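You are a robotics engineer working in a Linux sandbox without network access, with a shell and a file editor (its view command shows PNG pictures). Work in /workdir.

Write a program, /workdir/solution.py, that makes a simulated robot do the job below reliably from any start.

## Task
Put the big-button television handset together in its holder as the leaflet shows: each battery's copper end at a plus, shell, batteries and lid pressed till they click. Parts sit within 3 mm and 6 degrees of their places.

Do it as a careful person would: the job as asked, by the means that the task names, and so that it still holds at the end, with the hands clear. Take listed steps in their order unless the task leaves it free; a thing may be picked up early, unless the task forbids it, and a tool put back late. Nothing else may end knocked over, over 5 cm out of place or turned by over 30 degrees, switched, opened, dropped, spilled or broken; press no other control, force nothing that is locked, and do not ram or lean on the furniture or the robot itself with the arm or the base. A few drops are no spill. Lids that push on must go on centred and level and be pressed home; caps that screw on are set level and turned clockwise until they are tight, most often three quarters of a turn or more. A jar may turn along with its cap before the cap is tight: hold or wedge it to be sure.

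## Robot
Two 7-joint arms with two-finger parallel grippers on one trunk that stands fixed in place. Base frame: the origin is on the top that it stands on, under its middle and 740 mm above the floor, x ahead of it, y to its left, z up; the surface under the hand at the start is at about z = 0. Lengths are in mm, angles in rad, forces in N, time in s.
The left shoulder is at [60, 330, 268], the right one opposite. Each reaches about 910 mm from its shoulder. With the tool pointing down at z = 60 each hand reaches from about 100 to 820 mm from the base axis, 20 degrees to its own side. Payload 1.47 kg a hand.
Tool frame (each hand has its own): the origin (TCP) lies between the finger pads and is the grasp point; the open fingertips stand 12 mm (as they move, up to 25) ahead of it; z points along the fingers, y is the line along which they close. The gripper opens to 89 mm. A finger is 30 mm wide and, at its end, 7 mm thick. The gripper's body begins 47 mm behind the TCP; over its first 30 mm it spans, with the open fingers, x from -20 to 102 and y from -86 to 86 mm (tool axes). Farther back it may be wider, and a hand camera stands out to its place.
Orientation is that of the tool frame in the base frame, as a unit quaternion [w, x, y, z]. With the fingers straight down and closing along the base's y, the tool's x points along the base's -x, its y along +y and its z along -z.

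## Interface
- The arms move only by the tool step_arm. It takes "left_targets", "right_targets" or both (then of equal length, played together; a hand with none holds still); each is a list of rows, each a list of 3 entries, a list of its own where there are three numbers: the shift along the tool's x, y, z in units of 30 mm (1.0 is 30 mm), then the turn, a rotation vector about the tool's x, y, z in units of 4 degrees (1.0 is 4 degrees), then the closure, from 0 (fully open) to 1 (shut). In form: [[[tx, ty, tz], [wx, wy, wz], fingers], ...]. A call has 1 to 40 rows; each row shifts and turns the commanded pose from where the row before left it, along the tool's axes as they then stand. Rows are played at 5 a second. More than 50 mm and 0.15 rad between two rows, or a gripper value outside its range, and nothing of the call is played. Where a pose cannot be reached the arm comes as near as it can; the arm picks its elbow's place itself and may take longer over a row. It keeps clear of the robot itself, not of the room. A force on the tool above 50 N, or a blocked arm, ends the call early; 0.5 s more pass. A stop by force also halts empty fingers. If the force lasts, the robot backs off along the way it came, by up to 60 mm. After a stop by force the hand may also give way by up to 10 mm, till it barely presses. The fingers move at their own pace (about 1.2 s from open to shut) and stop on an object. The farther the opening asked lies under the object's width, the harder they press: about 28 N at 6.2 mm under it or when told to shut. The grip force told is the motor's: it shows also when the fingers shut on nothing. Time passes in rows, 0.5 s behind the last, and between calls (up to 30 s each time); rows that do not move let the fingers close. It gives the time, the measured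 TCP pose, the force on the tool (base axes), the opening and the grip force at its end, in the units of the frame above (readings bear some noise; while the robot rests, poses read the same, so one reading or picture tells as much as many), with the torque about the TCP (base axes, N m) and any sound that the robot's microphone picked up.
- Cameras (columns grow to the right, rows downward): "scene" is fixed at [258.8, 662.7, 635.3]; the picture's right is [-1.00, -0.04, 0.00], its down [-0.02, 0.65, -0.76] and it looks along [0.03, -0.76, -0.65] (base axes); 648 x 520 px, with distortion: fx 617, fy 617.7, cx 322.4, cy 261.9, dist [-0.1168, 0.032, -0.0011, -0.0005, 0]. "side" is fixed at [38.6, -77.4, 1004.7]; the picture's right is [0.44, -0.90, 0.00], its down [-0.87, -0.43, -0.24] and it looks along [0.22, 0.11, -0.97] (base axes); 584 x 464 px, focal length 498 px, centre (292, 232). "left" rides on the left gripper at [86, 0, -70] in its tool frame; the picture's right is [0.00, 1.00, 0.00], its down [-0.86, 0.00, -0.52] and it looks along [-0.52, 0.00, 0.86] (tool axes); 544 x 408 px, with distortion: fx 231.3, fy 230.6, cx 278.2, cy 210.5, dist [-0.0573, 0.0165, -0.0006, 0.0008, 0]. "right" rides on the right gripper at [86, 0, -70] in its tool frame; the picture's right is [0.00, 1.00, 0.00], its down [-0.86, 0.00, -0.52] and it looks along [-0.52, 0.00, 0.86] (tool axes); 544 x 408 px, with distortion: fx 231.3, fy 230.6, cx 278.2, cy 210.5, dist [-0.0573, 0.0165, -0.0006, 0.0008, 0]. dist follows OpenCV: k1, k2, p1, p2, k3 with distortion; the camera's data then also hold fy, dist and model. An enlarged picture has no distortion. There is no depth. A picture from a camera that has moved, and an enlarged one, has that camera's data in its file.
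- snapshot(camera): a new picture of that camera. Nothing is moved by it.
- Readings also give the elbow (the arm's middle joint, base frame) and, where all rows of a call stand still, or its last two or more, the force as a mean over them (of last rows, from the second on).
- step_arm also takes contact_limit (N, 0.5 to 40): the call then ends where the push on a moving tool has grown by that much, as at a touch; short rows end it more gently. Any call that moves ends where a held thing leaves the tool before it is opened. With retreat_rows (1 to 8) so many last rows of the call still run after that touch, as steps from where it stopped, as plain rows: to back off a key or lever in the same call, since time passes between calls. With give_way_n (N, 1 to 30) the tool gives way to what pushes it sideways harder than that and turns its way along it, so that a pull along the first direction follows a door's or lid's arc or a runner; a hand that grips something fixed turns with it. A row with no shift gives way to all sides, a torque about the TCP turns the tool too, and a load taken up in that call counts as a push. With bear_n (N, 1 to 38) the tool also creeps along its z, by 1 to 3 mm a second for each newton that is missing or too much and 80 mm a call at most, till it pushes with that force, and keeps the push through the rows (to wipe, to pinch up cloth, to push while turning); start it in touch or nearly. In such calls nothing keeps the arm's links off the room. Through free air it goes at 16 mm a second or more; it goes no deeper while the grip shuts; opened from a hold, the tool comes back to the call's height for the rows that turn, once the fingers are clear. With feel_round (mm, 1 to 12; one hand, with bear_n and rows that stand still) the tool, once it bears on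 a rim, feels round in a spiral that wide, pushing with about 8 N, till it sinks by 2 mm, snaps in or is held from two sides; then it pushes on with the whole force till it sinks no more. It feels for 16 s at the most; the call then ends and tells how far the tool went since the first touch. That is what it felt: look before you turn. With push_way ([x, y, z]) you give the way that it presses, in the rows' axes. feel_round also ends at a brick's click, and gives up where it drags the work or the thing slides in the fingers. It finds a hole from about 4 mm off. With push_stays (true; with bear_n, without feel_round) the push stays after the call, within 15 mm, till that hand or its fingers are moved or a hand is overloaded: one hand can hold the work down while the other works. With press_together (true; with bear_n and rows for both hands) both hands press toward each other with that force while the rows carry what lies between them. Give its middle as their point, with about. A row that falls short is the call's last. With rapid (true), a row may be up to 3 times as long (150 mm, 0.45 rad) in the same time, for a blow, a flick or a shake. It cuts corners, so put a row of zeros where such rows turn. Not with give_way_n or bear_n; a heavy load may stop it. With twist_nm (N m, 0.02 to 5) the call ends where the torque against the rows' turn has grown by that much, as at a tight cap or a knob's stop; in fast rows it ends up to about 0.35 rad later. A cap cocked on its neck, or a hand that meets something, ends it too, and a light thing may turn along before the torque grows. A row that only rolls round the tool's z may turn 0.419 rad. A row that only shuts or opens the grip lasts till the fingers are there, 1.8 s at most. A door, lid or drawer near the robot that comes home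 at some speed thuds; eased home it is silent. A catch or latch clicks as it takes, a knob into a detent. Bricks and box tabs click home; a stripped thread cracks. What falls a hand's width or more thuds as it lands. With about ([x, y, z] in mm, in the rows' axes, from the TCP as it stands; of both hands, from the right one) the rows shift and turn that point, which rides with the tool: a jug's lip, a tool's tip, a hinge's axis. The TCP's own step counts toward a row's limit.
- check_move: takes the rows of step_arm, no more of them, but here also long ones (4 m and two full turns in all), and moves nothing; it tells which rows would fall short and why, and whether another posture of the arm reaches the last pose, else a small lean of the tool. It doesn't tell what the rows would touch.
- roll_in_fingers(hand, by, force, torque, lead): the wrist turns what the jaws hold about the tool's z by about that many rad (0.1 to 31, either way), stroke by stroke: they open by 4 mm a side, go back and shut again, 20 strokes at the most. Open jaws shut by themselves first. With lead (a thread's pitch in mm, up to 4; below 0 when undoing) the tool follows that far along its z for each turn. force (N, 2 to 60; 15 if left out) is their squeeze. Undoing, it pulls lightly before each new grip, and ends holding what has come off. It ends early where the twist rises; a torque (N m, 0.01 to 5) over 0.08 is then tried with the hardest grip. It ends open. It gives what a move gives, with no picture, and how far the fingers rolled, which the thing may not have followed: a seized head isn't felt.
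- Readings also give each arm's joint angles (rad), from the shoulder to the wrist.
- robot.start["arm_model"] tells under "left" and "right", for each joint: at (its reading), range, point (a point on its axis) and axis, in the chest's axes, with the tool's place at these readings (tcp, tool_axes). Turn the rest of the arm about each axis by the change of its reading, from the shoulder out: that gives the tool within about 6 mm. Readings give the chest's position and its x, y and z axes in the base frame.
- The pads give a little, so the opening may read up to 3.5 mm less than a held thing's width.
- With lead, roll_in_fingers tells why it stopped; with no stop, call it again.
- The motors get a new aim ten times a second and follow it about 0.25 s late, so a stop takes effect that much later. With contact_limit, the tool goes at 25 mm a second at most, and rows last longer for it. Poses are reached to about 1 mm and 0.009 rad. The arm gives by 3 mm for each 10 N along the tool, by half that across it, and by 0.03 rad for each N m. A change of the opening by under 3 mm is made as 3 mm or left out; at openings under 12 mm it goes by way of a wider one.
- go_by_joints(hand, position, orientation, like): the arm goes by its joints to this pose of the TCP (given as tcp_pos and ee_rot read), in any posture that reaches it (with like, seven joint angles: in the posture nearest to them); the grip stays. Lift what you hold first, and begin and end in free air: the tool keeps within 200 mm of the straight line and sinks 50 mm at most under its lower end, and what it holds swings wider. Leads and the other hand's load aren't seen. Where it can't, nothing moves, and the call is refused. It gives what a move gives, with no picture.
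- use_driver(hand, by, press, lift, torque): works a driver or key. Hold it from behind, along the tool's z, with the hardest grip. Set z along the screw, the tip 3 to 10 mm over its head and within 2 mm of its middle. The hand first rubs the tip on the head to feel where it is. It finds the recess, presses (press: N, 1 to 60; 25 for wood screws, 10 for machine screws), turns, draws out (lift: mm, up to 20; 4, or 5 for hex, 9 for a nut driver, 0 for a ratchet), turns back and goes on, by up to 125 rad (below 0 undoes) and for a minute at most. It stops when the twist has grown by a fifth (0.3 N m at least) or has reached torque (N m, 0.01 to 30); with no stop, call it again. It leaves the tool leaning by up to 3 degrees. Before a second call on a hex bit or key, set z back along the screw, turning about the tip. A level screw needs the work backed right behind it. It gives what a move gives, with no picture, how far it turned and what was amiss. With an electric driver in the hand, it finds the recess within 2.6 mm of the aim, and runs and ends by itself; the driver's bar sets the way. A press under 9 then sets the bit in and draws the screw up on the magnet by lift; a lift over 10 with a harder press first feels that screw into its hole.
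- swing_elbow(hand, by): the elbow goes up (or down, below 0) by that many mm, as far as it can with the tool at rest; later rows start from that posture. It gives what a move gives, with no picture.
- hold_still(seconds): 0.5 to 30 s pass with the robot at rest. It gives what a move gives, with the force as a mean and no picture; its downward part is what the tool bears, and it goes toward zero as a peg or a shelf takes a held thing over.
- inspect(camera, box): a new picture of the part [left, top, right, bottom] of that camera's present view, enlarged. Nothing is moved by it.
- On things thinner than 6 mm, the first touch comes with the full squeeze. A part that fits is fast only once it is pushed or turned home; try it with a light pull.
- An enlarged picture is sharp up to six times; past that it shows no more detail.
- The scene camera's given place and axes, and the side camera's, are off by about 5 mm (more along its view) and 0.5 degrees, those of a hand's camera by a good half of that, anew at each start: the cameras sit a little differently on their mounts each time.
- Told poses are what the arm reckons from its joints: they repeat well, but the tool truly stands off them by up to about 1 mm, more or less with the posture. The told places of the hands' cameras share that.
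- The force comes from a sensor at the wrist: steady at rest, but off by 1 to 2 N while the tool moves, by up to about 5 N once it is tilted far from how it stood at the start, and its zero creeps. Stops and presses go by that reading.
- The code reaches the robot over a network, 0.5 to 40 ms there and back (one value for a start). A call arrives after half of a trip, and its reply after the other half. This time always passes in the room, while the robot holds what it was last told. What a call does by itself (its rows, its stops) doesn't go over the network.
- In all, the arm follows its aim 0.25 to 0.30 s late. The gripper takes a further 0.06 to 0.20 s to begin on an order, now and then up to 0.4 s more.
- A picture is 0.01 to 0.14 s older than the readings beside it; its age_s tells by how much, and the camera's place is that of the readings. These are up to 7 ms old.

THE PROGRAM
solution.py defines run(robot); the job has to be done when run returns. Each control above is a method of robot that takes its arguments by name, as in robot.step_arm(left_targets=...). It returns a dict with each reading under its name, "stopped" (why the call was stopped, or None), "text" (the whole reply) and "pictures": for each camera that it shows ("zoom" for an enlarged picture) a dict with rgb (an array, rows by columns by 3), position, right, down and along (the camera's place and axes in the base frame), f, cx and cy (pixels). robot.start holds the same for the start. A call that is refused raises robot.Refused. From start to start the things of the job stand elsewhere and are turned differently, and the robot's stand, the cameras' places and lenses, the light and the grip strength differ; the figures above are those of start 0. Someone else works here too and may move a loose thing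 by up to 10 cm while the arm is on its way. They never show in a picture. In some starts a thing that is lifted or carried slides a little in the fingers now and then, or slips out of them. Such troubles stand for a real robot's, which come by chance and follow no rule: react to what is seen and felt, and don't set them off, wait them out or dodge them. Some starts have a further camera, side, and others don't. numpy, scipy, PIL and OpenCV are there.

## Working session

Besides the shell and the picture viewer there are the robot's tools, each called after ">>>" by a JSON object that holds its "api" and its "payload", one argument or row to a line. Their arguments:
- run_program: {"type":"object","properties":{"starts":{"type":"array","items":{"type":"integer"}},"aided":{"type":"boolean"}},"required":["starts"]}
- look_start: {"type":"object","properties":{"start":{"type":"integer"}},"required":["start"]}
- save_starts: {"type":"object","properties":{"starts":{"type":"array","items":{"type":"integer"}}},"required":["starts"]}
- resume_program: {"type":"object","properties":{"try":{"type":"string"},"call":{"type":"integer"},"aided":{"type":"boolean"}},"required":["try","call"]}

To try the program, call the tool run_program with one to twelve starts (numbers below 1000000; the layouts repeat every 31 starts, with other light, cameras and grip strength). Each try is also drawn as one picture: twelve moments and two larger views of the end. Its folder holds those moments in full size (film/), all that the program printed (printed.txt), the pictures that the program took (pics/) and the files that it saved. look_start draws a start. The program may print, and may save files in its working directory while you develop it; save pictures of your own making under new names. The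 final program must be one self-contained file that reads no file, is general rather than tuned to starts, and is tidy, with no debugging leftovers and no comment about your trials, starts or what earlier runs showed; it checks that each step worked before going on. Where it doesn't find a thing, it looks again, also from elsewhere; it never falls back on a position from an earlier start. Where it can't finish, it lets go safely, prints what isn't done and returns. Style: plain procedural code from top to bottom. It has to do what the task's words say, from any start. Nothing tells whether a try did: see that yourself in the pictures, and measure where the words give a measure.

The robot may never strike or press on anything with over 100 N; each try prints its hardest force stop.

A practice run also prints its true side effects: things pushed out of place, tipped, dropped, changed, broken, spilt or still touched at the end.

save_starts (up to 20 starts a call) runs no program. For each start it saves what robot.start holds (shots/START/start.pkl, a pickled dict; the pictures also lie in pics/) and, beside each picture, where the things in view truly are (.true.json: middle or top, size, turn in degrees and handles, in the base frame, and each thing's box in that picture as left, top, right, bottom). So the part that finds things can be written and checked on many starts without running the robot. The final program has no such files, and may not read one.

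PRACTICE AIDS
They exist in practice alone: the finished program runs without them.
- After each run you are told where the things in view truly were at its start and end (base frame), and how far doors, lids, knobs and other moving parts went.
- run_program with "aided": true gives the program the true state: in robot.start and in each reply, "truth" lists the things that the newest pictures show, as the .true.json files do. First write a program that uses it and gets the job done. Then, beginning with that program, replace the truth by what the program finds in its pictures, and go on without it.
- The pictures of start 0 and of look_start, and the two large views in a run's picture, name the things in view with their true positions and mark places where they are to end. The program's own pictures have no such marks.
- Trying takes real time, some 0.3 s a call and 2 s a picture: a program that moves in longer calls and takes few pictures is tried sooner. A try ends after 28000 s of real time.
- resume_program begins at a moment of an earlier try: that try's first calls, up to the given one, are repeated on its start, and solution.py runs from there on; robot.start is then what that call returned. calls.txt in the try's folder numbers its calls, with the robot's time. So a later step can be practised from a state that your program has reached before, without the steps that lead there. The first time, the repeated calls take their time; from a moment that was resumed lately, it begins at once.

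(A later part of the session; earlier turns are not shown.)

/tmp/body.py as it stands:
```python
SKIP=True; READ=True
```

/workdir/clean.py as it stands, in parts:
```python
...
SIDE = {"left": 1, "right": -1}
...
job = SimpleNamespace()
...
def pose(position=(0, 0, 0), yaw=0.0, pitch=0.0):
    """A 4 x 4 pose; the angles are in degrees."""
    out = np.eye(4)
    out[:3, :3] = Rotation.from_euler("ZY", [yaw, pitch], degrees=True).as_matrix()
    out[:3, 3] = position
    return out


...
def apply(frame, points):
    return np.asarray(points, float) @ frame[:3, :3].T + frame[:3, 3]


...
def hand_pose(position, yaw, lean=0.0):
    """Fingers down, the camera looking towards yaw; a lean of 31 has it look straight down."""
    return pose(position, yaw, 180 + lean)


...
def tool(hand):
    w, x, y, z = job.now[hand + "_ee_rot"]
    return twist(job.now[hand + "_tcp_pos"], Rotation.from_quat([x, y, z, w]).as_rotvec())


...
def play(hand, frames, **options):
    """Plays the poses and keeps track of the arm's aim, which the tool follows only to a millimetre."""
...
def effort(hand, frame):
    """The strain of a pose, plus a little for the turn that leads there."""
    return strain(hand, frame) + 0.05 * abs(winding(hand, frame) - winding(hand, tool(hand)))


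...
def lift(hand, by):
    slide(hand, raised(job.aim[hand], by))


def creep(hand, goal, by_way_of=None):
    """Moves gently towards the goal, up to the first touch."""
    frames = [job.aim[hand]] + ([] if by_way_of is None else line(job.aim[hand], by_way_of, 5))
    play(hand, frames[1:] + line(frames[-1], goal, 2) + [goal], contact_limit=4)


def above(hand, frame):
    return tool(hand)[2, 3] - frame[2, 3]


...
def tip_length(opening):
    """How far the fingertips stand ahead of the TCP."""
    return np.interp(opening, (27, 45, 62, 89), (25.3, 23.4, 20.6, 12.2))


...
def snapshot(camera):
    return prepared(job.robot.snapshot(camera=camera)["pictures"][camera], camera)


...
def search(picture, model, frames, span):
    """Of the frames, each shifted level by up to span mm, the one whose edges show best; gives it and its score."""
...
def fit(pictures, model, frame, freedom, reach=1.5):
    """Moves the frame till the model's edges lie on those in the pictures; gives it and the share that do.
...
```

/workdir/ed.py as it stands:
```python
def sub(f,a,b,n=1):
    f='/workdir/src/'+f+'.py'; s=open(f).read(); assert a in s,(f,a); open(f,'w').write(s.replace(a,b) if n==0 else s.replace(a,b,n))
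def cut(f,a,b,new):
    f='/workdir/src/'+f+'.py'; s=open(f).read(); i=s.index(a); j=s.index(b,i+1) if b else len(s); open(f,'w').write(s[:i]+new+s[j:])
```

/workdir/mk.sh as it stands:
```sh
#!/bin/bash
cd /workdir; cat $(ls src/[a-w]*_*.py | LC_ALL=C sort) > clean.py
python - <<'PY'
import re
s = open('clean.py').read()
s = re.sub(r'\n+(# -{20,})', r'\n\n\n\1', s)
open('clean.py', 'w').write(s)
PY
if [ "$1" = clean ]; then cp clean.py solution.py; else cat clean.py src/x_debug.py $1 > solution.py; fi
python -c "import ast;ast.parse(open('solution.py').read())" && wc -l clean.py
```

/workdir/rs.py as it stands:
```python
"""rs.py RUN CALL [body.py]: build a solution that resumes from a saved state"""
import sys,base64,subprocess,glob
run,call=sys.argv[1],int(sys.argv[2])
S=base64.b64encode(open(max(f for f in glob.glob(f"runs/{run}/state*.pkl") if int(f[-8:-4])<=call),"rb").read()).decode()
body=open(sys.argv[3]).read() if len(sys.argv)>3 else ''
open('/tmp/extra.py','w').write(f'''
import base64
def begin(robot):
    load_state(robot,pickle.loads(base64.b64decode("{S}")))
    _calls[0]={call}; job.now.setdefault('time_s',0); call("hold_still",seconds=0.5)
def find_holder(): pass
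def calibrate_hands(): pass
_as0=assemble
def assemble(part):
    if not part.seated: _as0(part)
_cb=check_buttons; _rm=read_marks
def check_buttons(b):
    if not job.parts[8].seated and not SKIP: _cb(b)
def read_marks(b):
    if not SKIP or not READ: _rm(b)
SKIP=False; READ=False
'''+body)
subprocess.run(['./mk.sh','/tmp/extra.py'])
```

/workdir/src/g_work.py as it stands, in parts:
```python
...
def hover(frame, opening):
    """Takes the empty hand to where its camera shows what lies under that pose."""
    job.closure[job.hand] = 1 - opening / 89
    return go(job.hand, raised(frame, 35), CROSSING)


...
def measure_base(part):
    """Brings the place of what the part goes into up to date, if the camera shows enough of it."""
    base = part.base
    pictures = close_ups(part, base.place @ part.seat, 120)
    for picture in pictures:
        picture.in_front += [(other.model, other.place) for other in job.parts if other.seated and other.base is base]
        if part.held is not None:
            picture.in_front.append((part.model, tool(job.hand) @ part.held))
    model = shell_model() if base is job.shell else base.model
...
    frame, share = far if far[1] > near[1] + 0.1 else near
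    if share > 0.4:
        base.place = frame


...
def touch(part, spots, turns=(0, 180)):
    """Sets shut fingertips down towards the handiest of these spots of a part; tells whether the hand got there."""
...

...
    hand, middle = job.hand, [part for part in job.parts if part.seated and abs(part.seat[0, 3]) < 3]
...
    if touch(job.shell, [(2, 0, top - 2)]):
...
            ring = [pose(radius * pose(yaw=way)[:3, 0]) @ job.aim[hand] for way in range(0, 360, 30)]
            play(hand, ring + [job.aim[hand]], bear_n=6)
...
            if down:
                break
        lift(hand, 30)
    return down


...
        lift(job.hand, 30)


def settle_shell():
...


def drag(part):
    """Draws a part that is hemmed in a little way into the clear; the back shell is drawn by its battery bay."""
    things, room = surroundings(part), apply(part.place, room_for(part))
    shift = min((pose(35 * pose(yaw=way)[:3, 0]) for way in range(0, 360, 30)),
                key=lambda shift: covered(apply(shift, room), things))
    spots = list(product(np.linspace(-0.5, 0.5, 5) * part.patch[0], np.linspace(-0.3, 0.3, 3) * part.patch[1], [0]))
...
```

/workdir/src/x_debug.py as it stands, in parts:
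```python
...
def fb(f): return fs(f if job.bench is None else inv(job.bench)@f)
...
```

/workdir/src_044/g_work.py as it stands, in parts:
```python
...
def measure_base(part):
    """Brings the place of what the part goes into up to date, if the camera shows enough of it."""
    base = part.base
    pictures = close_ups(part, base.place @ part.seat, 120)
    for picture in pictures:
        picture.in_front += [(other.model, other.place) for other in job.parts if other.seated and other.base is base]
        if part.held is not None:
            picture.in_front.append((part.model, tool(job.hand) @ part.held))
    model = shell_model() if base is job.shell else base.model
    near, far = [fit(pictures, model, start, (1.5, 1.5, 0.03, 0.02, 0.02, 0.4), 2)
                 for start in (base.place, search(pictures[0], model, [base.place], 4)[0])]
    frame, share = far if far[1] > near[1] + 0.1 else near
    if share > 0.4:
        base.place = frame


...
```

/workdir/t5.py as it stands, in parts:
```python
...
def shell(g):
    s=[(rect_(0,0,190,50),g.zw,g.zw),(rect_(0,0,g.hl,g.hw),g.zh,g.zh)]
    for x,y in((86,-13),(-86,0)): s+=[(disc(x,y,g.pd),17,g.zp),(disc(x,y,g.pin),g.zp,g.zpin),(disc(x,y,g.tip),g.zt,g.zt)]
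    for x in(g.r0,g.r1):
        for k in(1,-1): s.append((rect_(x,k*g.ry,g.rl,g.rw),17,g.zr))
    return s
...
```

>>> {"api": "resume_program", "payload": {
  "try": "117_start290",
  "call": 453,
  "aided": true
}}

```text
start 290: the program ran to its end; ended at 636 s after 17 calls; force stops 0; side effects: none; picture: runs/118_start290/film.png
truly, at the start (base frame, mm): round button middle [368.0, 218.0, 8.0], turned 91.0 degrees; rocker button middle [240.0, 249.0, 8.0], turned 108.0 degrees; rocker button middle [434.0, 287.0, 8.0], turned 23.0 degrees; big round button middle [267.0, 187.0, 8.0], turned -65.0 degrees; square button middle [439.0, 220.0, 8.0], turned 68.0 degrees; square button middle [333.0, 205.0, 8.0], turned -25.0 degrees; square button middle [207.0, 178.0, 8.0], turned 85.0 degrees; square button middle [351.0, 146.0, 8.0], turned 57.0 degrees; circuit board middle [408.0, 38.0, 17.0], turned -95.0 degrees; handset back shell middle [160.0, 40.0, 10.0], turned -68.0 degrees; copper-ended battery middle [174.0, -127.0, 5.0], turned 167.0 degrees; copper-ended battery middle [290.0, -175.0, 13.0], turned -90.0 degrees; battery lid middle [355.0, -175.0, 18.0], turned -90.0 degrees; handset leaflet middle [572.0, -4.0, 133.0], turned -90.0 degrees; handset front shell middle [305.0, 10.0, 24.0], turned -90.0 degrees; ribbed rest middle [408.0, 38.0, 6.0], turned -95.0 degrees
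truly, at the end (base frame, mm): round button middle [325.0, -62.0, 24.0], turned 92.0 degrees; rocker button middle [327.0, -29.0, 25.0], turned 90.0 degrees; rocker button middle [302.0, -29.0, 21.0], turned 90.0 degrees; big round button middle [314.0, 9.0, 23.0], turned -89.0 degrees; square button middle [326.0, 40.0, 25.0], turned 90.0 degrees; square button middle [302.0, 40.0, 21.0], turned -90.0 degrees; square button middle [326.0, 68.0, 25.0], turned 90.0 degrees; square button middle [302.0, 69.0, 21.0], turned 0.0 degrees; circuit board middle [312.0, 11.0, 36.0], turned -90.0 degrees; handset back shell middle [312.0, 11.0, 37.0], turned -90.0 degrees; copper-ended battery middle [216.0, 70.0, 5.0], turned -92.0 degrees; copper-ended battery middle [290.0, -175.0, 13.0], turned -90.0 degrees; battery lid middle [355.0, -175.0, 18.0], turned -90.0 degrees; handset front shell middle [314.0, 11.0, 28.0], turned -90.0 degrees; ribbed rest middle [408.0, 38.0, 6.0], turned -95.0 degrees; battery rest middle [305.0, -175.0, 9.0], turned -90.0 degrees
start back [-1.6 -0.2 36.9] -90.0 7 | start fron [-1.6  0.8 26.9] -90.0 7 | (-50.66,-90.38,60.84 y178.86 t-22.1,-0.1) [-0.7, 0.5, -0.8]
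0 back [-1.6 -0.2 36.9] -90.0 7 | 0 fron [-1.6  0.8 26.9] -90.0 7 | (2.76,-0.23,71.24 y179.96 t0.1,-0.1) [-1.7, 1.3, 6.0]
2 back [-1.6 -0.2 36.9] -90.0 7 | 2 fron [-1.6  0.8 26.9] -90.0 7 | (2.86,-0.43,71.24 y179.96 t0.2,-0.0) [-1.3, 0.5, 4.2]
4 back [-2.7  4.8 36.9] -90.0 8 | 4 fron [-2.7  6.8 26.9] -90.0 8 | (3.25,1.47,71.04 y179.96 t0.2,-0.1) [0.8, -0.6, 2.7]
7 back [-2.7  6.8 36.9] -90.0 9 | 7 fron [-2.7  8.8 27.9] -90.0 9 | (3.55,1.57,70.94 y179.72 t0.4,-0.2) [1.1, -0.9, 3.7]
10 back [-2.7  6.8 36.9] -90.0 9 | 10 fron [-2.7  8.8 27.9] -90.0 9 | (3.15,0.37,71.24 y179.72 t0.3,-0.3) [1.0, -0.7, 3.0]
end back [-2.7  6.8 36.9] -90.0 9 | end fron [-2.7  8.8 27.9] -90.0 9 | (1.96,-0.34,99.44 y179.72 t0.4,-0.2) [-0.4, 1.0, -0.8]
```

```bash
cd /workdir && python - <<'EOF'
from ed import *
sub('g_work','''def settle_shell():
    """Presses and stirs the handset down into its holder, since a part that is drawn out of it may lift it."""
    hand, middle = job.hand, [part for part in job.parts if part.seated and abs(part.seat[0, 3]) < 3]
    top = max([17] + [part.seat[2, 3] + solid.top for part in middle for solid in part.model])
    if touch(job.shell, [(2, 0, top - 2)]):
        for radius in (0, 1.5, 2.5, 4):
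            ring = [pose(radius * pose(yaw=way)[:3, 0]) @ job.aim[hand] for way in range(0, 360, 30)]
            play(hand, ring + [job.aim[hand]], bear_n=6)
            if above(hand, job.shell.place) < top + tip_length(0) + 0.7:
                break
        lift(hand, 30)
''','''def stir_down(*radii):
    """Presses on the handset, stirring in rings of these sizes; tells whether it then lies down in its holder."""
    hand, middle = job.hand, [part for part in job.parts if part.seated and abs(part.seat[0, 3]) < 3]
    top, down = max([17] + [part.seat[2, 3] + solid.top for part in middle for solid in part.model]), False
    if touch(job.shell, [(2, 0, top - 2)]):
        for radius in radii:
            ring = [pose(radius * pose(yaw=way)[:3, 0]) @ job.aim[hand] for way in range(0, 360, 30)]
            play(hand, ring + [job.aim[hand]], bear_n=6)
            down = above(hand, job.shell.place) < top + tip_length(0) + 0.7
            if down:
                break
        lift(hand, 30)
    return down


def centre_shell():
    """Closes the fingers to the handset's width just over the holder's rim, which draws it in from either side."""
    goal = min((job.bench @ hand_pose((0, 0, 25.5 + tip_length(56)), turn) for turn in (0, 180)),
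               key=lambda frame: effort(job.hand, frame))
    if hover(goal, 84):
        creep(job.hand, goal)
        set_opening(job.hand, 55)
        set_opening(job.hand, 70)
        lift(job.hand, 30)


def settle_shell():
    """Sees the handset down into its holder, since a part that is drawn out of it may lift it onto the rim."""
    if not stir_down(0):
        centre_shell()
        stir_down(0, 1.5, 2.5, 4)
''')
sub('g_work','''    near, far = [fit(pictures, model, start, (1.5, 1.5, 0.03, 0.02, 0.02, 0.4), 2)
                 for start in (base.place, search(pictures[0], model, [base.place], 4)[0])]
    frame, share = far if far[1] > near[1] + 0.1 else near
    if share > 0.4:
''','''    near, *others = [fit(pictures, model, start, (1.5, 1.5, 0.03, 0.02, 0.02, 0.4), 2)
                     for start in (base.place, job.bench @ base.seat, search(pictures[0], model, [base.place], 4)[0])]
    far = max(others, key=lambda entry: entry[1])
    frame, share = far if far[1] > near[1] + 0.1 else near
    if share > 0.4:
''')
EOF
cat > stS.py <<'EOF'
def show(tag):
    r=job.robot.snapshot(camera='scene'); t=r.get('truth') or []
    items=t if isinstance(t,list) else t.get('things',t)
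    for o in items:
        if 'front shell' in str(o.get('name')): print(tag,o['name'][8:12],apply(inv(job.bench),o['centre']).round(1),o.get('yaw'),o.get('tilt'),end=' | ')
    print(fb(tool(job.hand)),job.now[job.hand+'_force'],job.now[job.hand+'_opening'])
_so=set_opening
def set_opening(h,o): _so(h,o); show(f'open{o}')
def _run(robot):
    begin(robot)
    hand=job.hand; job.aim={h:tool(h) for h in SIDE}
    show('start'); settle_shell(); show('end')
EOF
python rs.py 117_start290 453 stS.py
```

```text
1421 clean.py
```

>>> {"api": "resume_program", "payload": {
  "try": "117_start290",
  "call": 453,
  "aided": true
}}

```text
start 290: the program ran to its end; ended at 654 s after 25 calls; force stops 0; side effects: none; picture: runs/119_start290/film.png
truly, at the start (base frame, mm): round button middle [368.0, 218.0, 8.0], turned 91.0 degrees; rocker button middle [240.0, 249.0, 8.0], turned 108.0 degrees; rocker button middle [434.0, 287.0, 8.0], turned 23.0 degrees; big round button middle [267.0, 187.0, 8.0], turned -65.0 degrees; square button middle [439.0, 220.0, 8.0], turned 68.0 degrees; square button middle [333.0, 205.0, 8.0], turned -25.0 degrees; square button middle [207.0, 178.0, 8.0], turned 85.0 degrees; square button middle [351.0, 146.0, 8.0], turned 57.0 degrees; circuit board middle [408.0, 38.0, 17.0], turned -95.0 degrees; handset back shell middle [160.0, 40.0, 10.0], turned -68.0 degrees; copper-ended battery middle [174.0, -127.0, 5.0], turned 167.0 degrees; copper-ended battery middle [290.0, -175.0, 13.0], turned -90.0 degrees; battery lid middle [355.0, -175.0, 18.0], turned -90.0 degrees; handset leaflet middle [572.0, -4.0, 133.0], turned -90.0 degrees; handset front shell middle [305.0, 10.0, 24.0], turned -90.0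 degrees; ribbed rest middle [408.0, 38.0, 6.0], turned -95.0 degrees
truly, at the end (base frame, mm): handset back shell middle [310.0, 11.0, 37.0], turned -90.0 degrees; copper-ended battery middle [216.0, 70.0, 5.0], turned -92.0 degrees; copper-ended battery middle [290.0, -175.0, 13.0], turned -90.0 degrees; battery lid middle [355.0, -175.0, 18.0], turned -90.0 degrees; handset front shell middle [311.0, 11.0, 27.0], turned -90.0 degrees; ribbed rest middle [408.0, 38.0, 6.0], turned -95.0 degrees; battery rest middle [305.0, -175.0, 9.0], turned -90.0 degrees; handset leaflet middle [572.0, -4.0, 133.0], turned -90.0 degrees; video plug middle [358.0, -303.0, 6.0], turned -90.0 degrees; router middle [524.0, -288.0, 80.0], turned -90.0 degrees; video lead middle [244.0, -355.0, 3.0]; video plug middle [358.0, -407.0, 6.0], turned -90.0 degrees; receiver middle [524.0, -645.0, 45.0], turned -90.0 degrees
start fron [-1.6  0.8 26.9] -90.0 7 | (-50.66,-90.38,60.84 y178.86 t-22.1,-0.1) [-0.8, 0.5, -0.7] 18.2
open0 fron [-1.6  0.8 26.9] -90.0 7 | (-50.66,-90.38,60.84 y178.86 t-22.1,-0.1) [-0.8, 0.6, -0.8] 0.0
open55 fron [-1.6  0.8 26.9] -90.0 7 | (0.46,0.15,48.44 y-179.95 t-0.2,0.1) [-0.3, 0.8, -0.2] 58.1
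open70 fron [-1.6  0.8 26.9] -90.0 7 | (0.46,0.15,48.44 y-179.95 t-0.2,0.1) [-0.2, 0.7, -0.5] 70.3
open0 fron [-1.6  0.8 26.9] -90.0 7 | (0.86,0.16,78.24 y-179.95 t-0.2,0.1) [-0.2, 0.8, -0.7] 0.0
end fron [-2.7  5.8 26.9] -90.0 8 | (2.15,0.56,98.24 y179.72 t0.2,0.1) [-0.4, 0.9, -0.9] 0.0
```

```bash
cd /workdir && python - <<'EOF'
from ed import *
sub('g_work','''    """Closes the fingers to the handset's width just over the holder's rim, which draws it in from either side."""
    goal = min((job.bench @ hand_pose((0, 0, 25.5 + tip_length(56)), turn) for turn in (0, 180)),
               key=lambda frame: effort(job.hand, frame))
    if hover(goal, 84):
        creep(job.hand, goal)
        set_opening(job.hand, 55)
        set_opening(job.hand, 70)
        lift(job.hand, 30)
''','''    """Nudges the handset inwards from either side with open fingers, just over the holder's rim."""
    goal = min((job.bench @ hand_pose((0, 0, 25 + tip_length(84)), turn) for turn in (0, 180)),
               key=lambda frame: effort(job.hand, frame))
    if hover(goal, 84):
        for aside in (0, 16, -16, 0):
            creep(job.hand, goal @ pose((0, aside, 0)))
        lift(job.hand, 30)
''')
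EOF
cat > stS.py <<'EOF'
def show(tag):
    r=job.robot.snapshot(camera='scene'); t=r.get('truth') or []
    items=t if isinstance(t,list) else t.get('things',t)
    for o in items:
        if 'front shell' in str(o.get('name')): print(tag,o['name'][8:12],apply(inv(job.bench),o['centre']).round(1),o.get('yaw'),o.get('tilt'),end=' | ')
    print(fb(tool(job.hand)),job.now[job.hand+'_force'],job.now[job.hand+'_opening'])
_cr=creep
def creep(*a): _cr(*a); show('creep')
def _run(robot):
    begin(robot)
    hand=job.hand; job.aim={h:tool(h) for h in SIDE}
    show('start'); settle_shell(); show('end'); centre_shell(); show('again')
EOF
python rs.py 117_start290 453 stS.py
```

```text
1420 clean.py
```

>>> {"api": "resume_program", "payload": {
  "try": "117_start290",
  "call": 453,
  "aided": true
}}

```text
start 290: the program ran to its end; ended at 667 s after 36 calls; force stops 0; side effects: none; picture: runs/120_start290/film.png
truly, at the start (base frame, mm): round button middle [368.0, 218.0, 8.0], turned 91.0 degrees; rocker button middle [240.0, 249.0, 8.0], turned 108.0 degrees; rocker button middle [434.0, 287.0, 8.0], turned 23.0 degrees; big round button middle [267.0, 187.0, 8.0], turned -65.0 degrees; square button middle [439.0, 220.0, 8.0], turned 68.0 degrees; square button middle [333.0, 205.0, 8.0], turned -25.0 degrees; square button middle [207.0, 178.0, 8.0], turned 85.0 degrees; square button middle [351.0, 146.0, 8.0], turned 57.0 degrees; circuit board middle [408.0, 38.0, 17.0], turned -95.0 degrees; handset back shell middle [160.0, 40.0, 10.0], turned -68.0 degrees; copper-ended battery middle [174.0, -127.0, 5.0], turned 167.0 degrees; copper-ended battery middle [290.0, -175.0, 13.0], turned -90.0 degrees; battery lid middle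 [355.0, -175.0, 18.0], turned -90.0 degrees; handset leaflet middle [572.0, -4.0, 133.0], turned -90.0 degrees; handset front shell middle [305.0, 10.0, 24.0], turned -90.0 degrees; ribbed rest middle [408.0, 38.0, 6.0], turned -95.0 degrees
truly, at the end (base frame, mm): handset back shell middle [306.0, 10.0, 33.0], turned -90.0 degrees; copper-ended battery middle [216.0, 70.0, 5.0], turned -92.0 degrees; copper-ended battery middle [290.0, -175.0, 13.0], turned -90.0 degrees; battery lid middle [355.0, -175.0, 18.0], turned -90.0 degrees; handset front shell middle [306.0, 10.0, 24.0], turned -90.0 degrees; ribbed rest middle [408.0, 38.0, 6.0], turned -95.0 degrees; battery rest middle [305.0, -175.0, 9.0], turned -90.0 degrees; handset leaflet middle [572.0, -4.0, 133.0], turned -90.0 degrees; video plug middle [358.0, -303.0, 6.0], turned -90.0 degrees; router middle [524.0, -288.0, 80.0], turned -90.0 degrees; video lead middle [244.0, -355.0, 3.0]; video plug middle [358.0, -407.0, 6.0], turned -90.0 degrees; receiver middle [524.0, -645.0, 45.0], turned -90.0 degrees
start fron [-1.6  0.8 26.9] -90.0 7 | (-50.66,-90.38,60.84 y178.86 t-22.1,-0.1) [-0.8, 0.5, -0.7] 18.2
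creep fron [-1.6  0.8 26.9] -90.0 7 | (2.15,0.26,71.64 y179.88 t0.2,-0.0) [-0.7, 0.8, 0.8] 0.0
creep fron [-1.7  6.8 27.9] -90.0 8 | (0.06,-0.15,39.74 y-179.95 t-0.2,0.1) [-0.4, 0.8, -0.6] 84.0
creep fron [-1.6 -1.2 24.9] -90.0 3 | (0.06,-15.35,39.74 y-179.96 t-0.1,0.1) [2.4, 0.6, -1.1] 84.4
creep fron [-1.6  0.8 23.9] -90.0 0 | (-0.04,14.85,39.74 y-179.95 t-0.2,0.2) [-3.0, 0.4, -0.3] 84.4
creep fron [-1.6  0.8 23.9] -90.0 0 | (0.26,0.15,39.74 y-179.96 t-0.1,0.1) [-0.2, 0.7, -0.7] 84.0
creep fron [-1.6  0.8 23.9] -90.0 0 | (2.76,0.17,67.44 y179.56 t0.0,0.0) [-0.4, 1.0, 0.1] 0.0
end fron [-1.6  0.8 23.9] -90.0 0 | (2.26,-0.04,95.04 y179.56 t0.0,0.0) [-0.4, 0.9, -1.1] 0.0
creep fron [-1.6  0.8 23.9] -90.0 0 | (0.15,0.85,39.44 y-179.79 t0.0,0.2) [-0.3, 1.0, -0.8] 84.0
creep fron [-1.6 -1.2 23.9] -90.0 0 | (0.05,-15.25,39.34 y-179.79 t0.0,0.2) [2.1, 1.2, -0.7] 84.4
creep fron [-1.6  0.8 23.9] -90.0 0 | (0.16,14.55,39.44 y-179.79 t0.0,0.2) [-1.8, 0.9, -0.1] 84.4
creep fron [-1.6  0.8 23.9] -90.0 0 | (0.25,1.15,38.74 y-179.79 t0.0,0.2) [-0.2, 0.8, -0.8] 84.0
again fron [-1.6  0.8 23.9] -90.0 0 | (0.15,1.15,68.34 y-179.79 t0.0,0.2) [-0.5, 0.6, -1.2] 84.0
```

```bash
cd /workdir && ./mk.sh clean && awk 'length>120' solution.py; diff final_107.py solution.py
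```

```text
1420 clean.py
1172,1173c1172,1174
<     near, far = [fit(pictures, model, start, (1.5, 1.5, 0.03, 0.02, 0.02, 0.4), 2)
<                  for start in (base.place, search(pictures[0], model, [base.place], 4)[0])]
---
>     near, *others = [fit(pictures, model, start, (1.5, 1.5, 0.03, 0.02, 0.02, 0.4), 2)
>                      for start in (base.place, job.bench @ base.seat, search(pictures[0], model, [base.place], 4)[0])]
>     far = max(others, key=lambda entry: entry[1])
1264c1265
<             bear(job.hand, force, 8)
---
>             bear(job.hand, force, 8, give_way_n=2)
1271,1272c1272,1273
< def settle_shell():
<     """Presses and stirs the handset down into its holder, since a part that is drawn out of it may lift it."""
---
> def stir_down(*radii):
>     """Presses on the handset, stirring in rings of these sizes; tells whether it then lies down in its holder."""
1274c1275
<     top = max([17] + [part.seat[2, 3] + solid.top for part in middle for solid in part.model])
---
>     top, down = max([17] + [part.seat[2, 3] + solid.top for part in middle for solid in part.model]), False
1276c1277
<         for radius in (0, 1.5, 2.5, 4):
---
>         for radius in radii:
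1279c1280,1281
<             if above(hand, job.shell.place) < top + tip_length(0) + 0.7:
---
>             down = above(hand, job.shell.place) < top + tip_length(0) + 0.7
>             if down:
1281a1284,1301
>     return down
> 
> 
> def centre_shell():
>     """Nudges the handset inwards from either side with open fingers, just over the holder's rim."""
>     goal = min((job.bench @ hand_pose((0, 0, 25 + tip_length(84)), turn) for turn in (0, 180)),
>                key=lambda frame: effort(job.hand, frame))
>     if hover(goal, 84):
>         for aside in (0, 16, -16, 0):
>             creep(job.hand, goal @ pose((0, aside, 0)))
>         lift(job.hand, 30)
> 
> 
> def settle_shell():
>     """Sees the handset down into its holder, since a part that is drawn out of it may lift it onto the rim."""
>     if not stir_down(0):
>         centre_shell()
>         stir_down(0, 1.5, 2.5, 4)
```

```bash
cd /workdir && cp solution.py final_121.py && rm -rf src_121 && cp -r src src_121 && tail -5 solution.py && grep -c "development only" solution.py
```

```text
        assemble(lid)
        print("The handset is put together.")
    except (Unfinished, robot.Refused) as trouble:
        print(f"Stopped: {trouble}. Not fitted:", ", ".join(part.name for part in job.parts if not part.seated))
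    withdraw()
0
```

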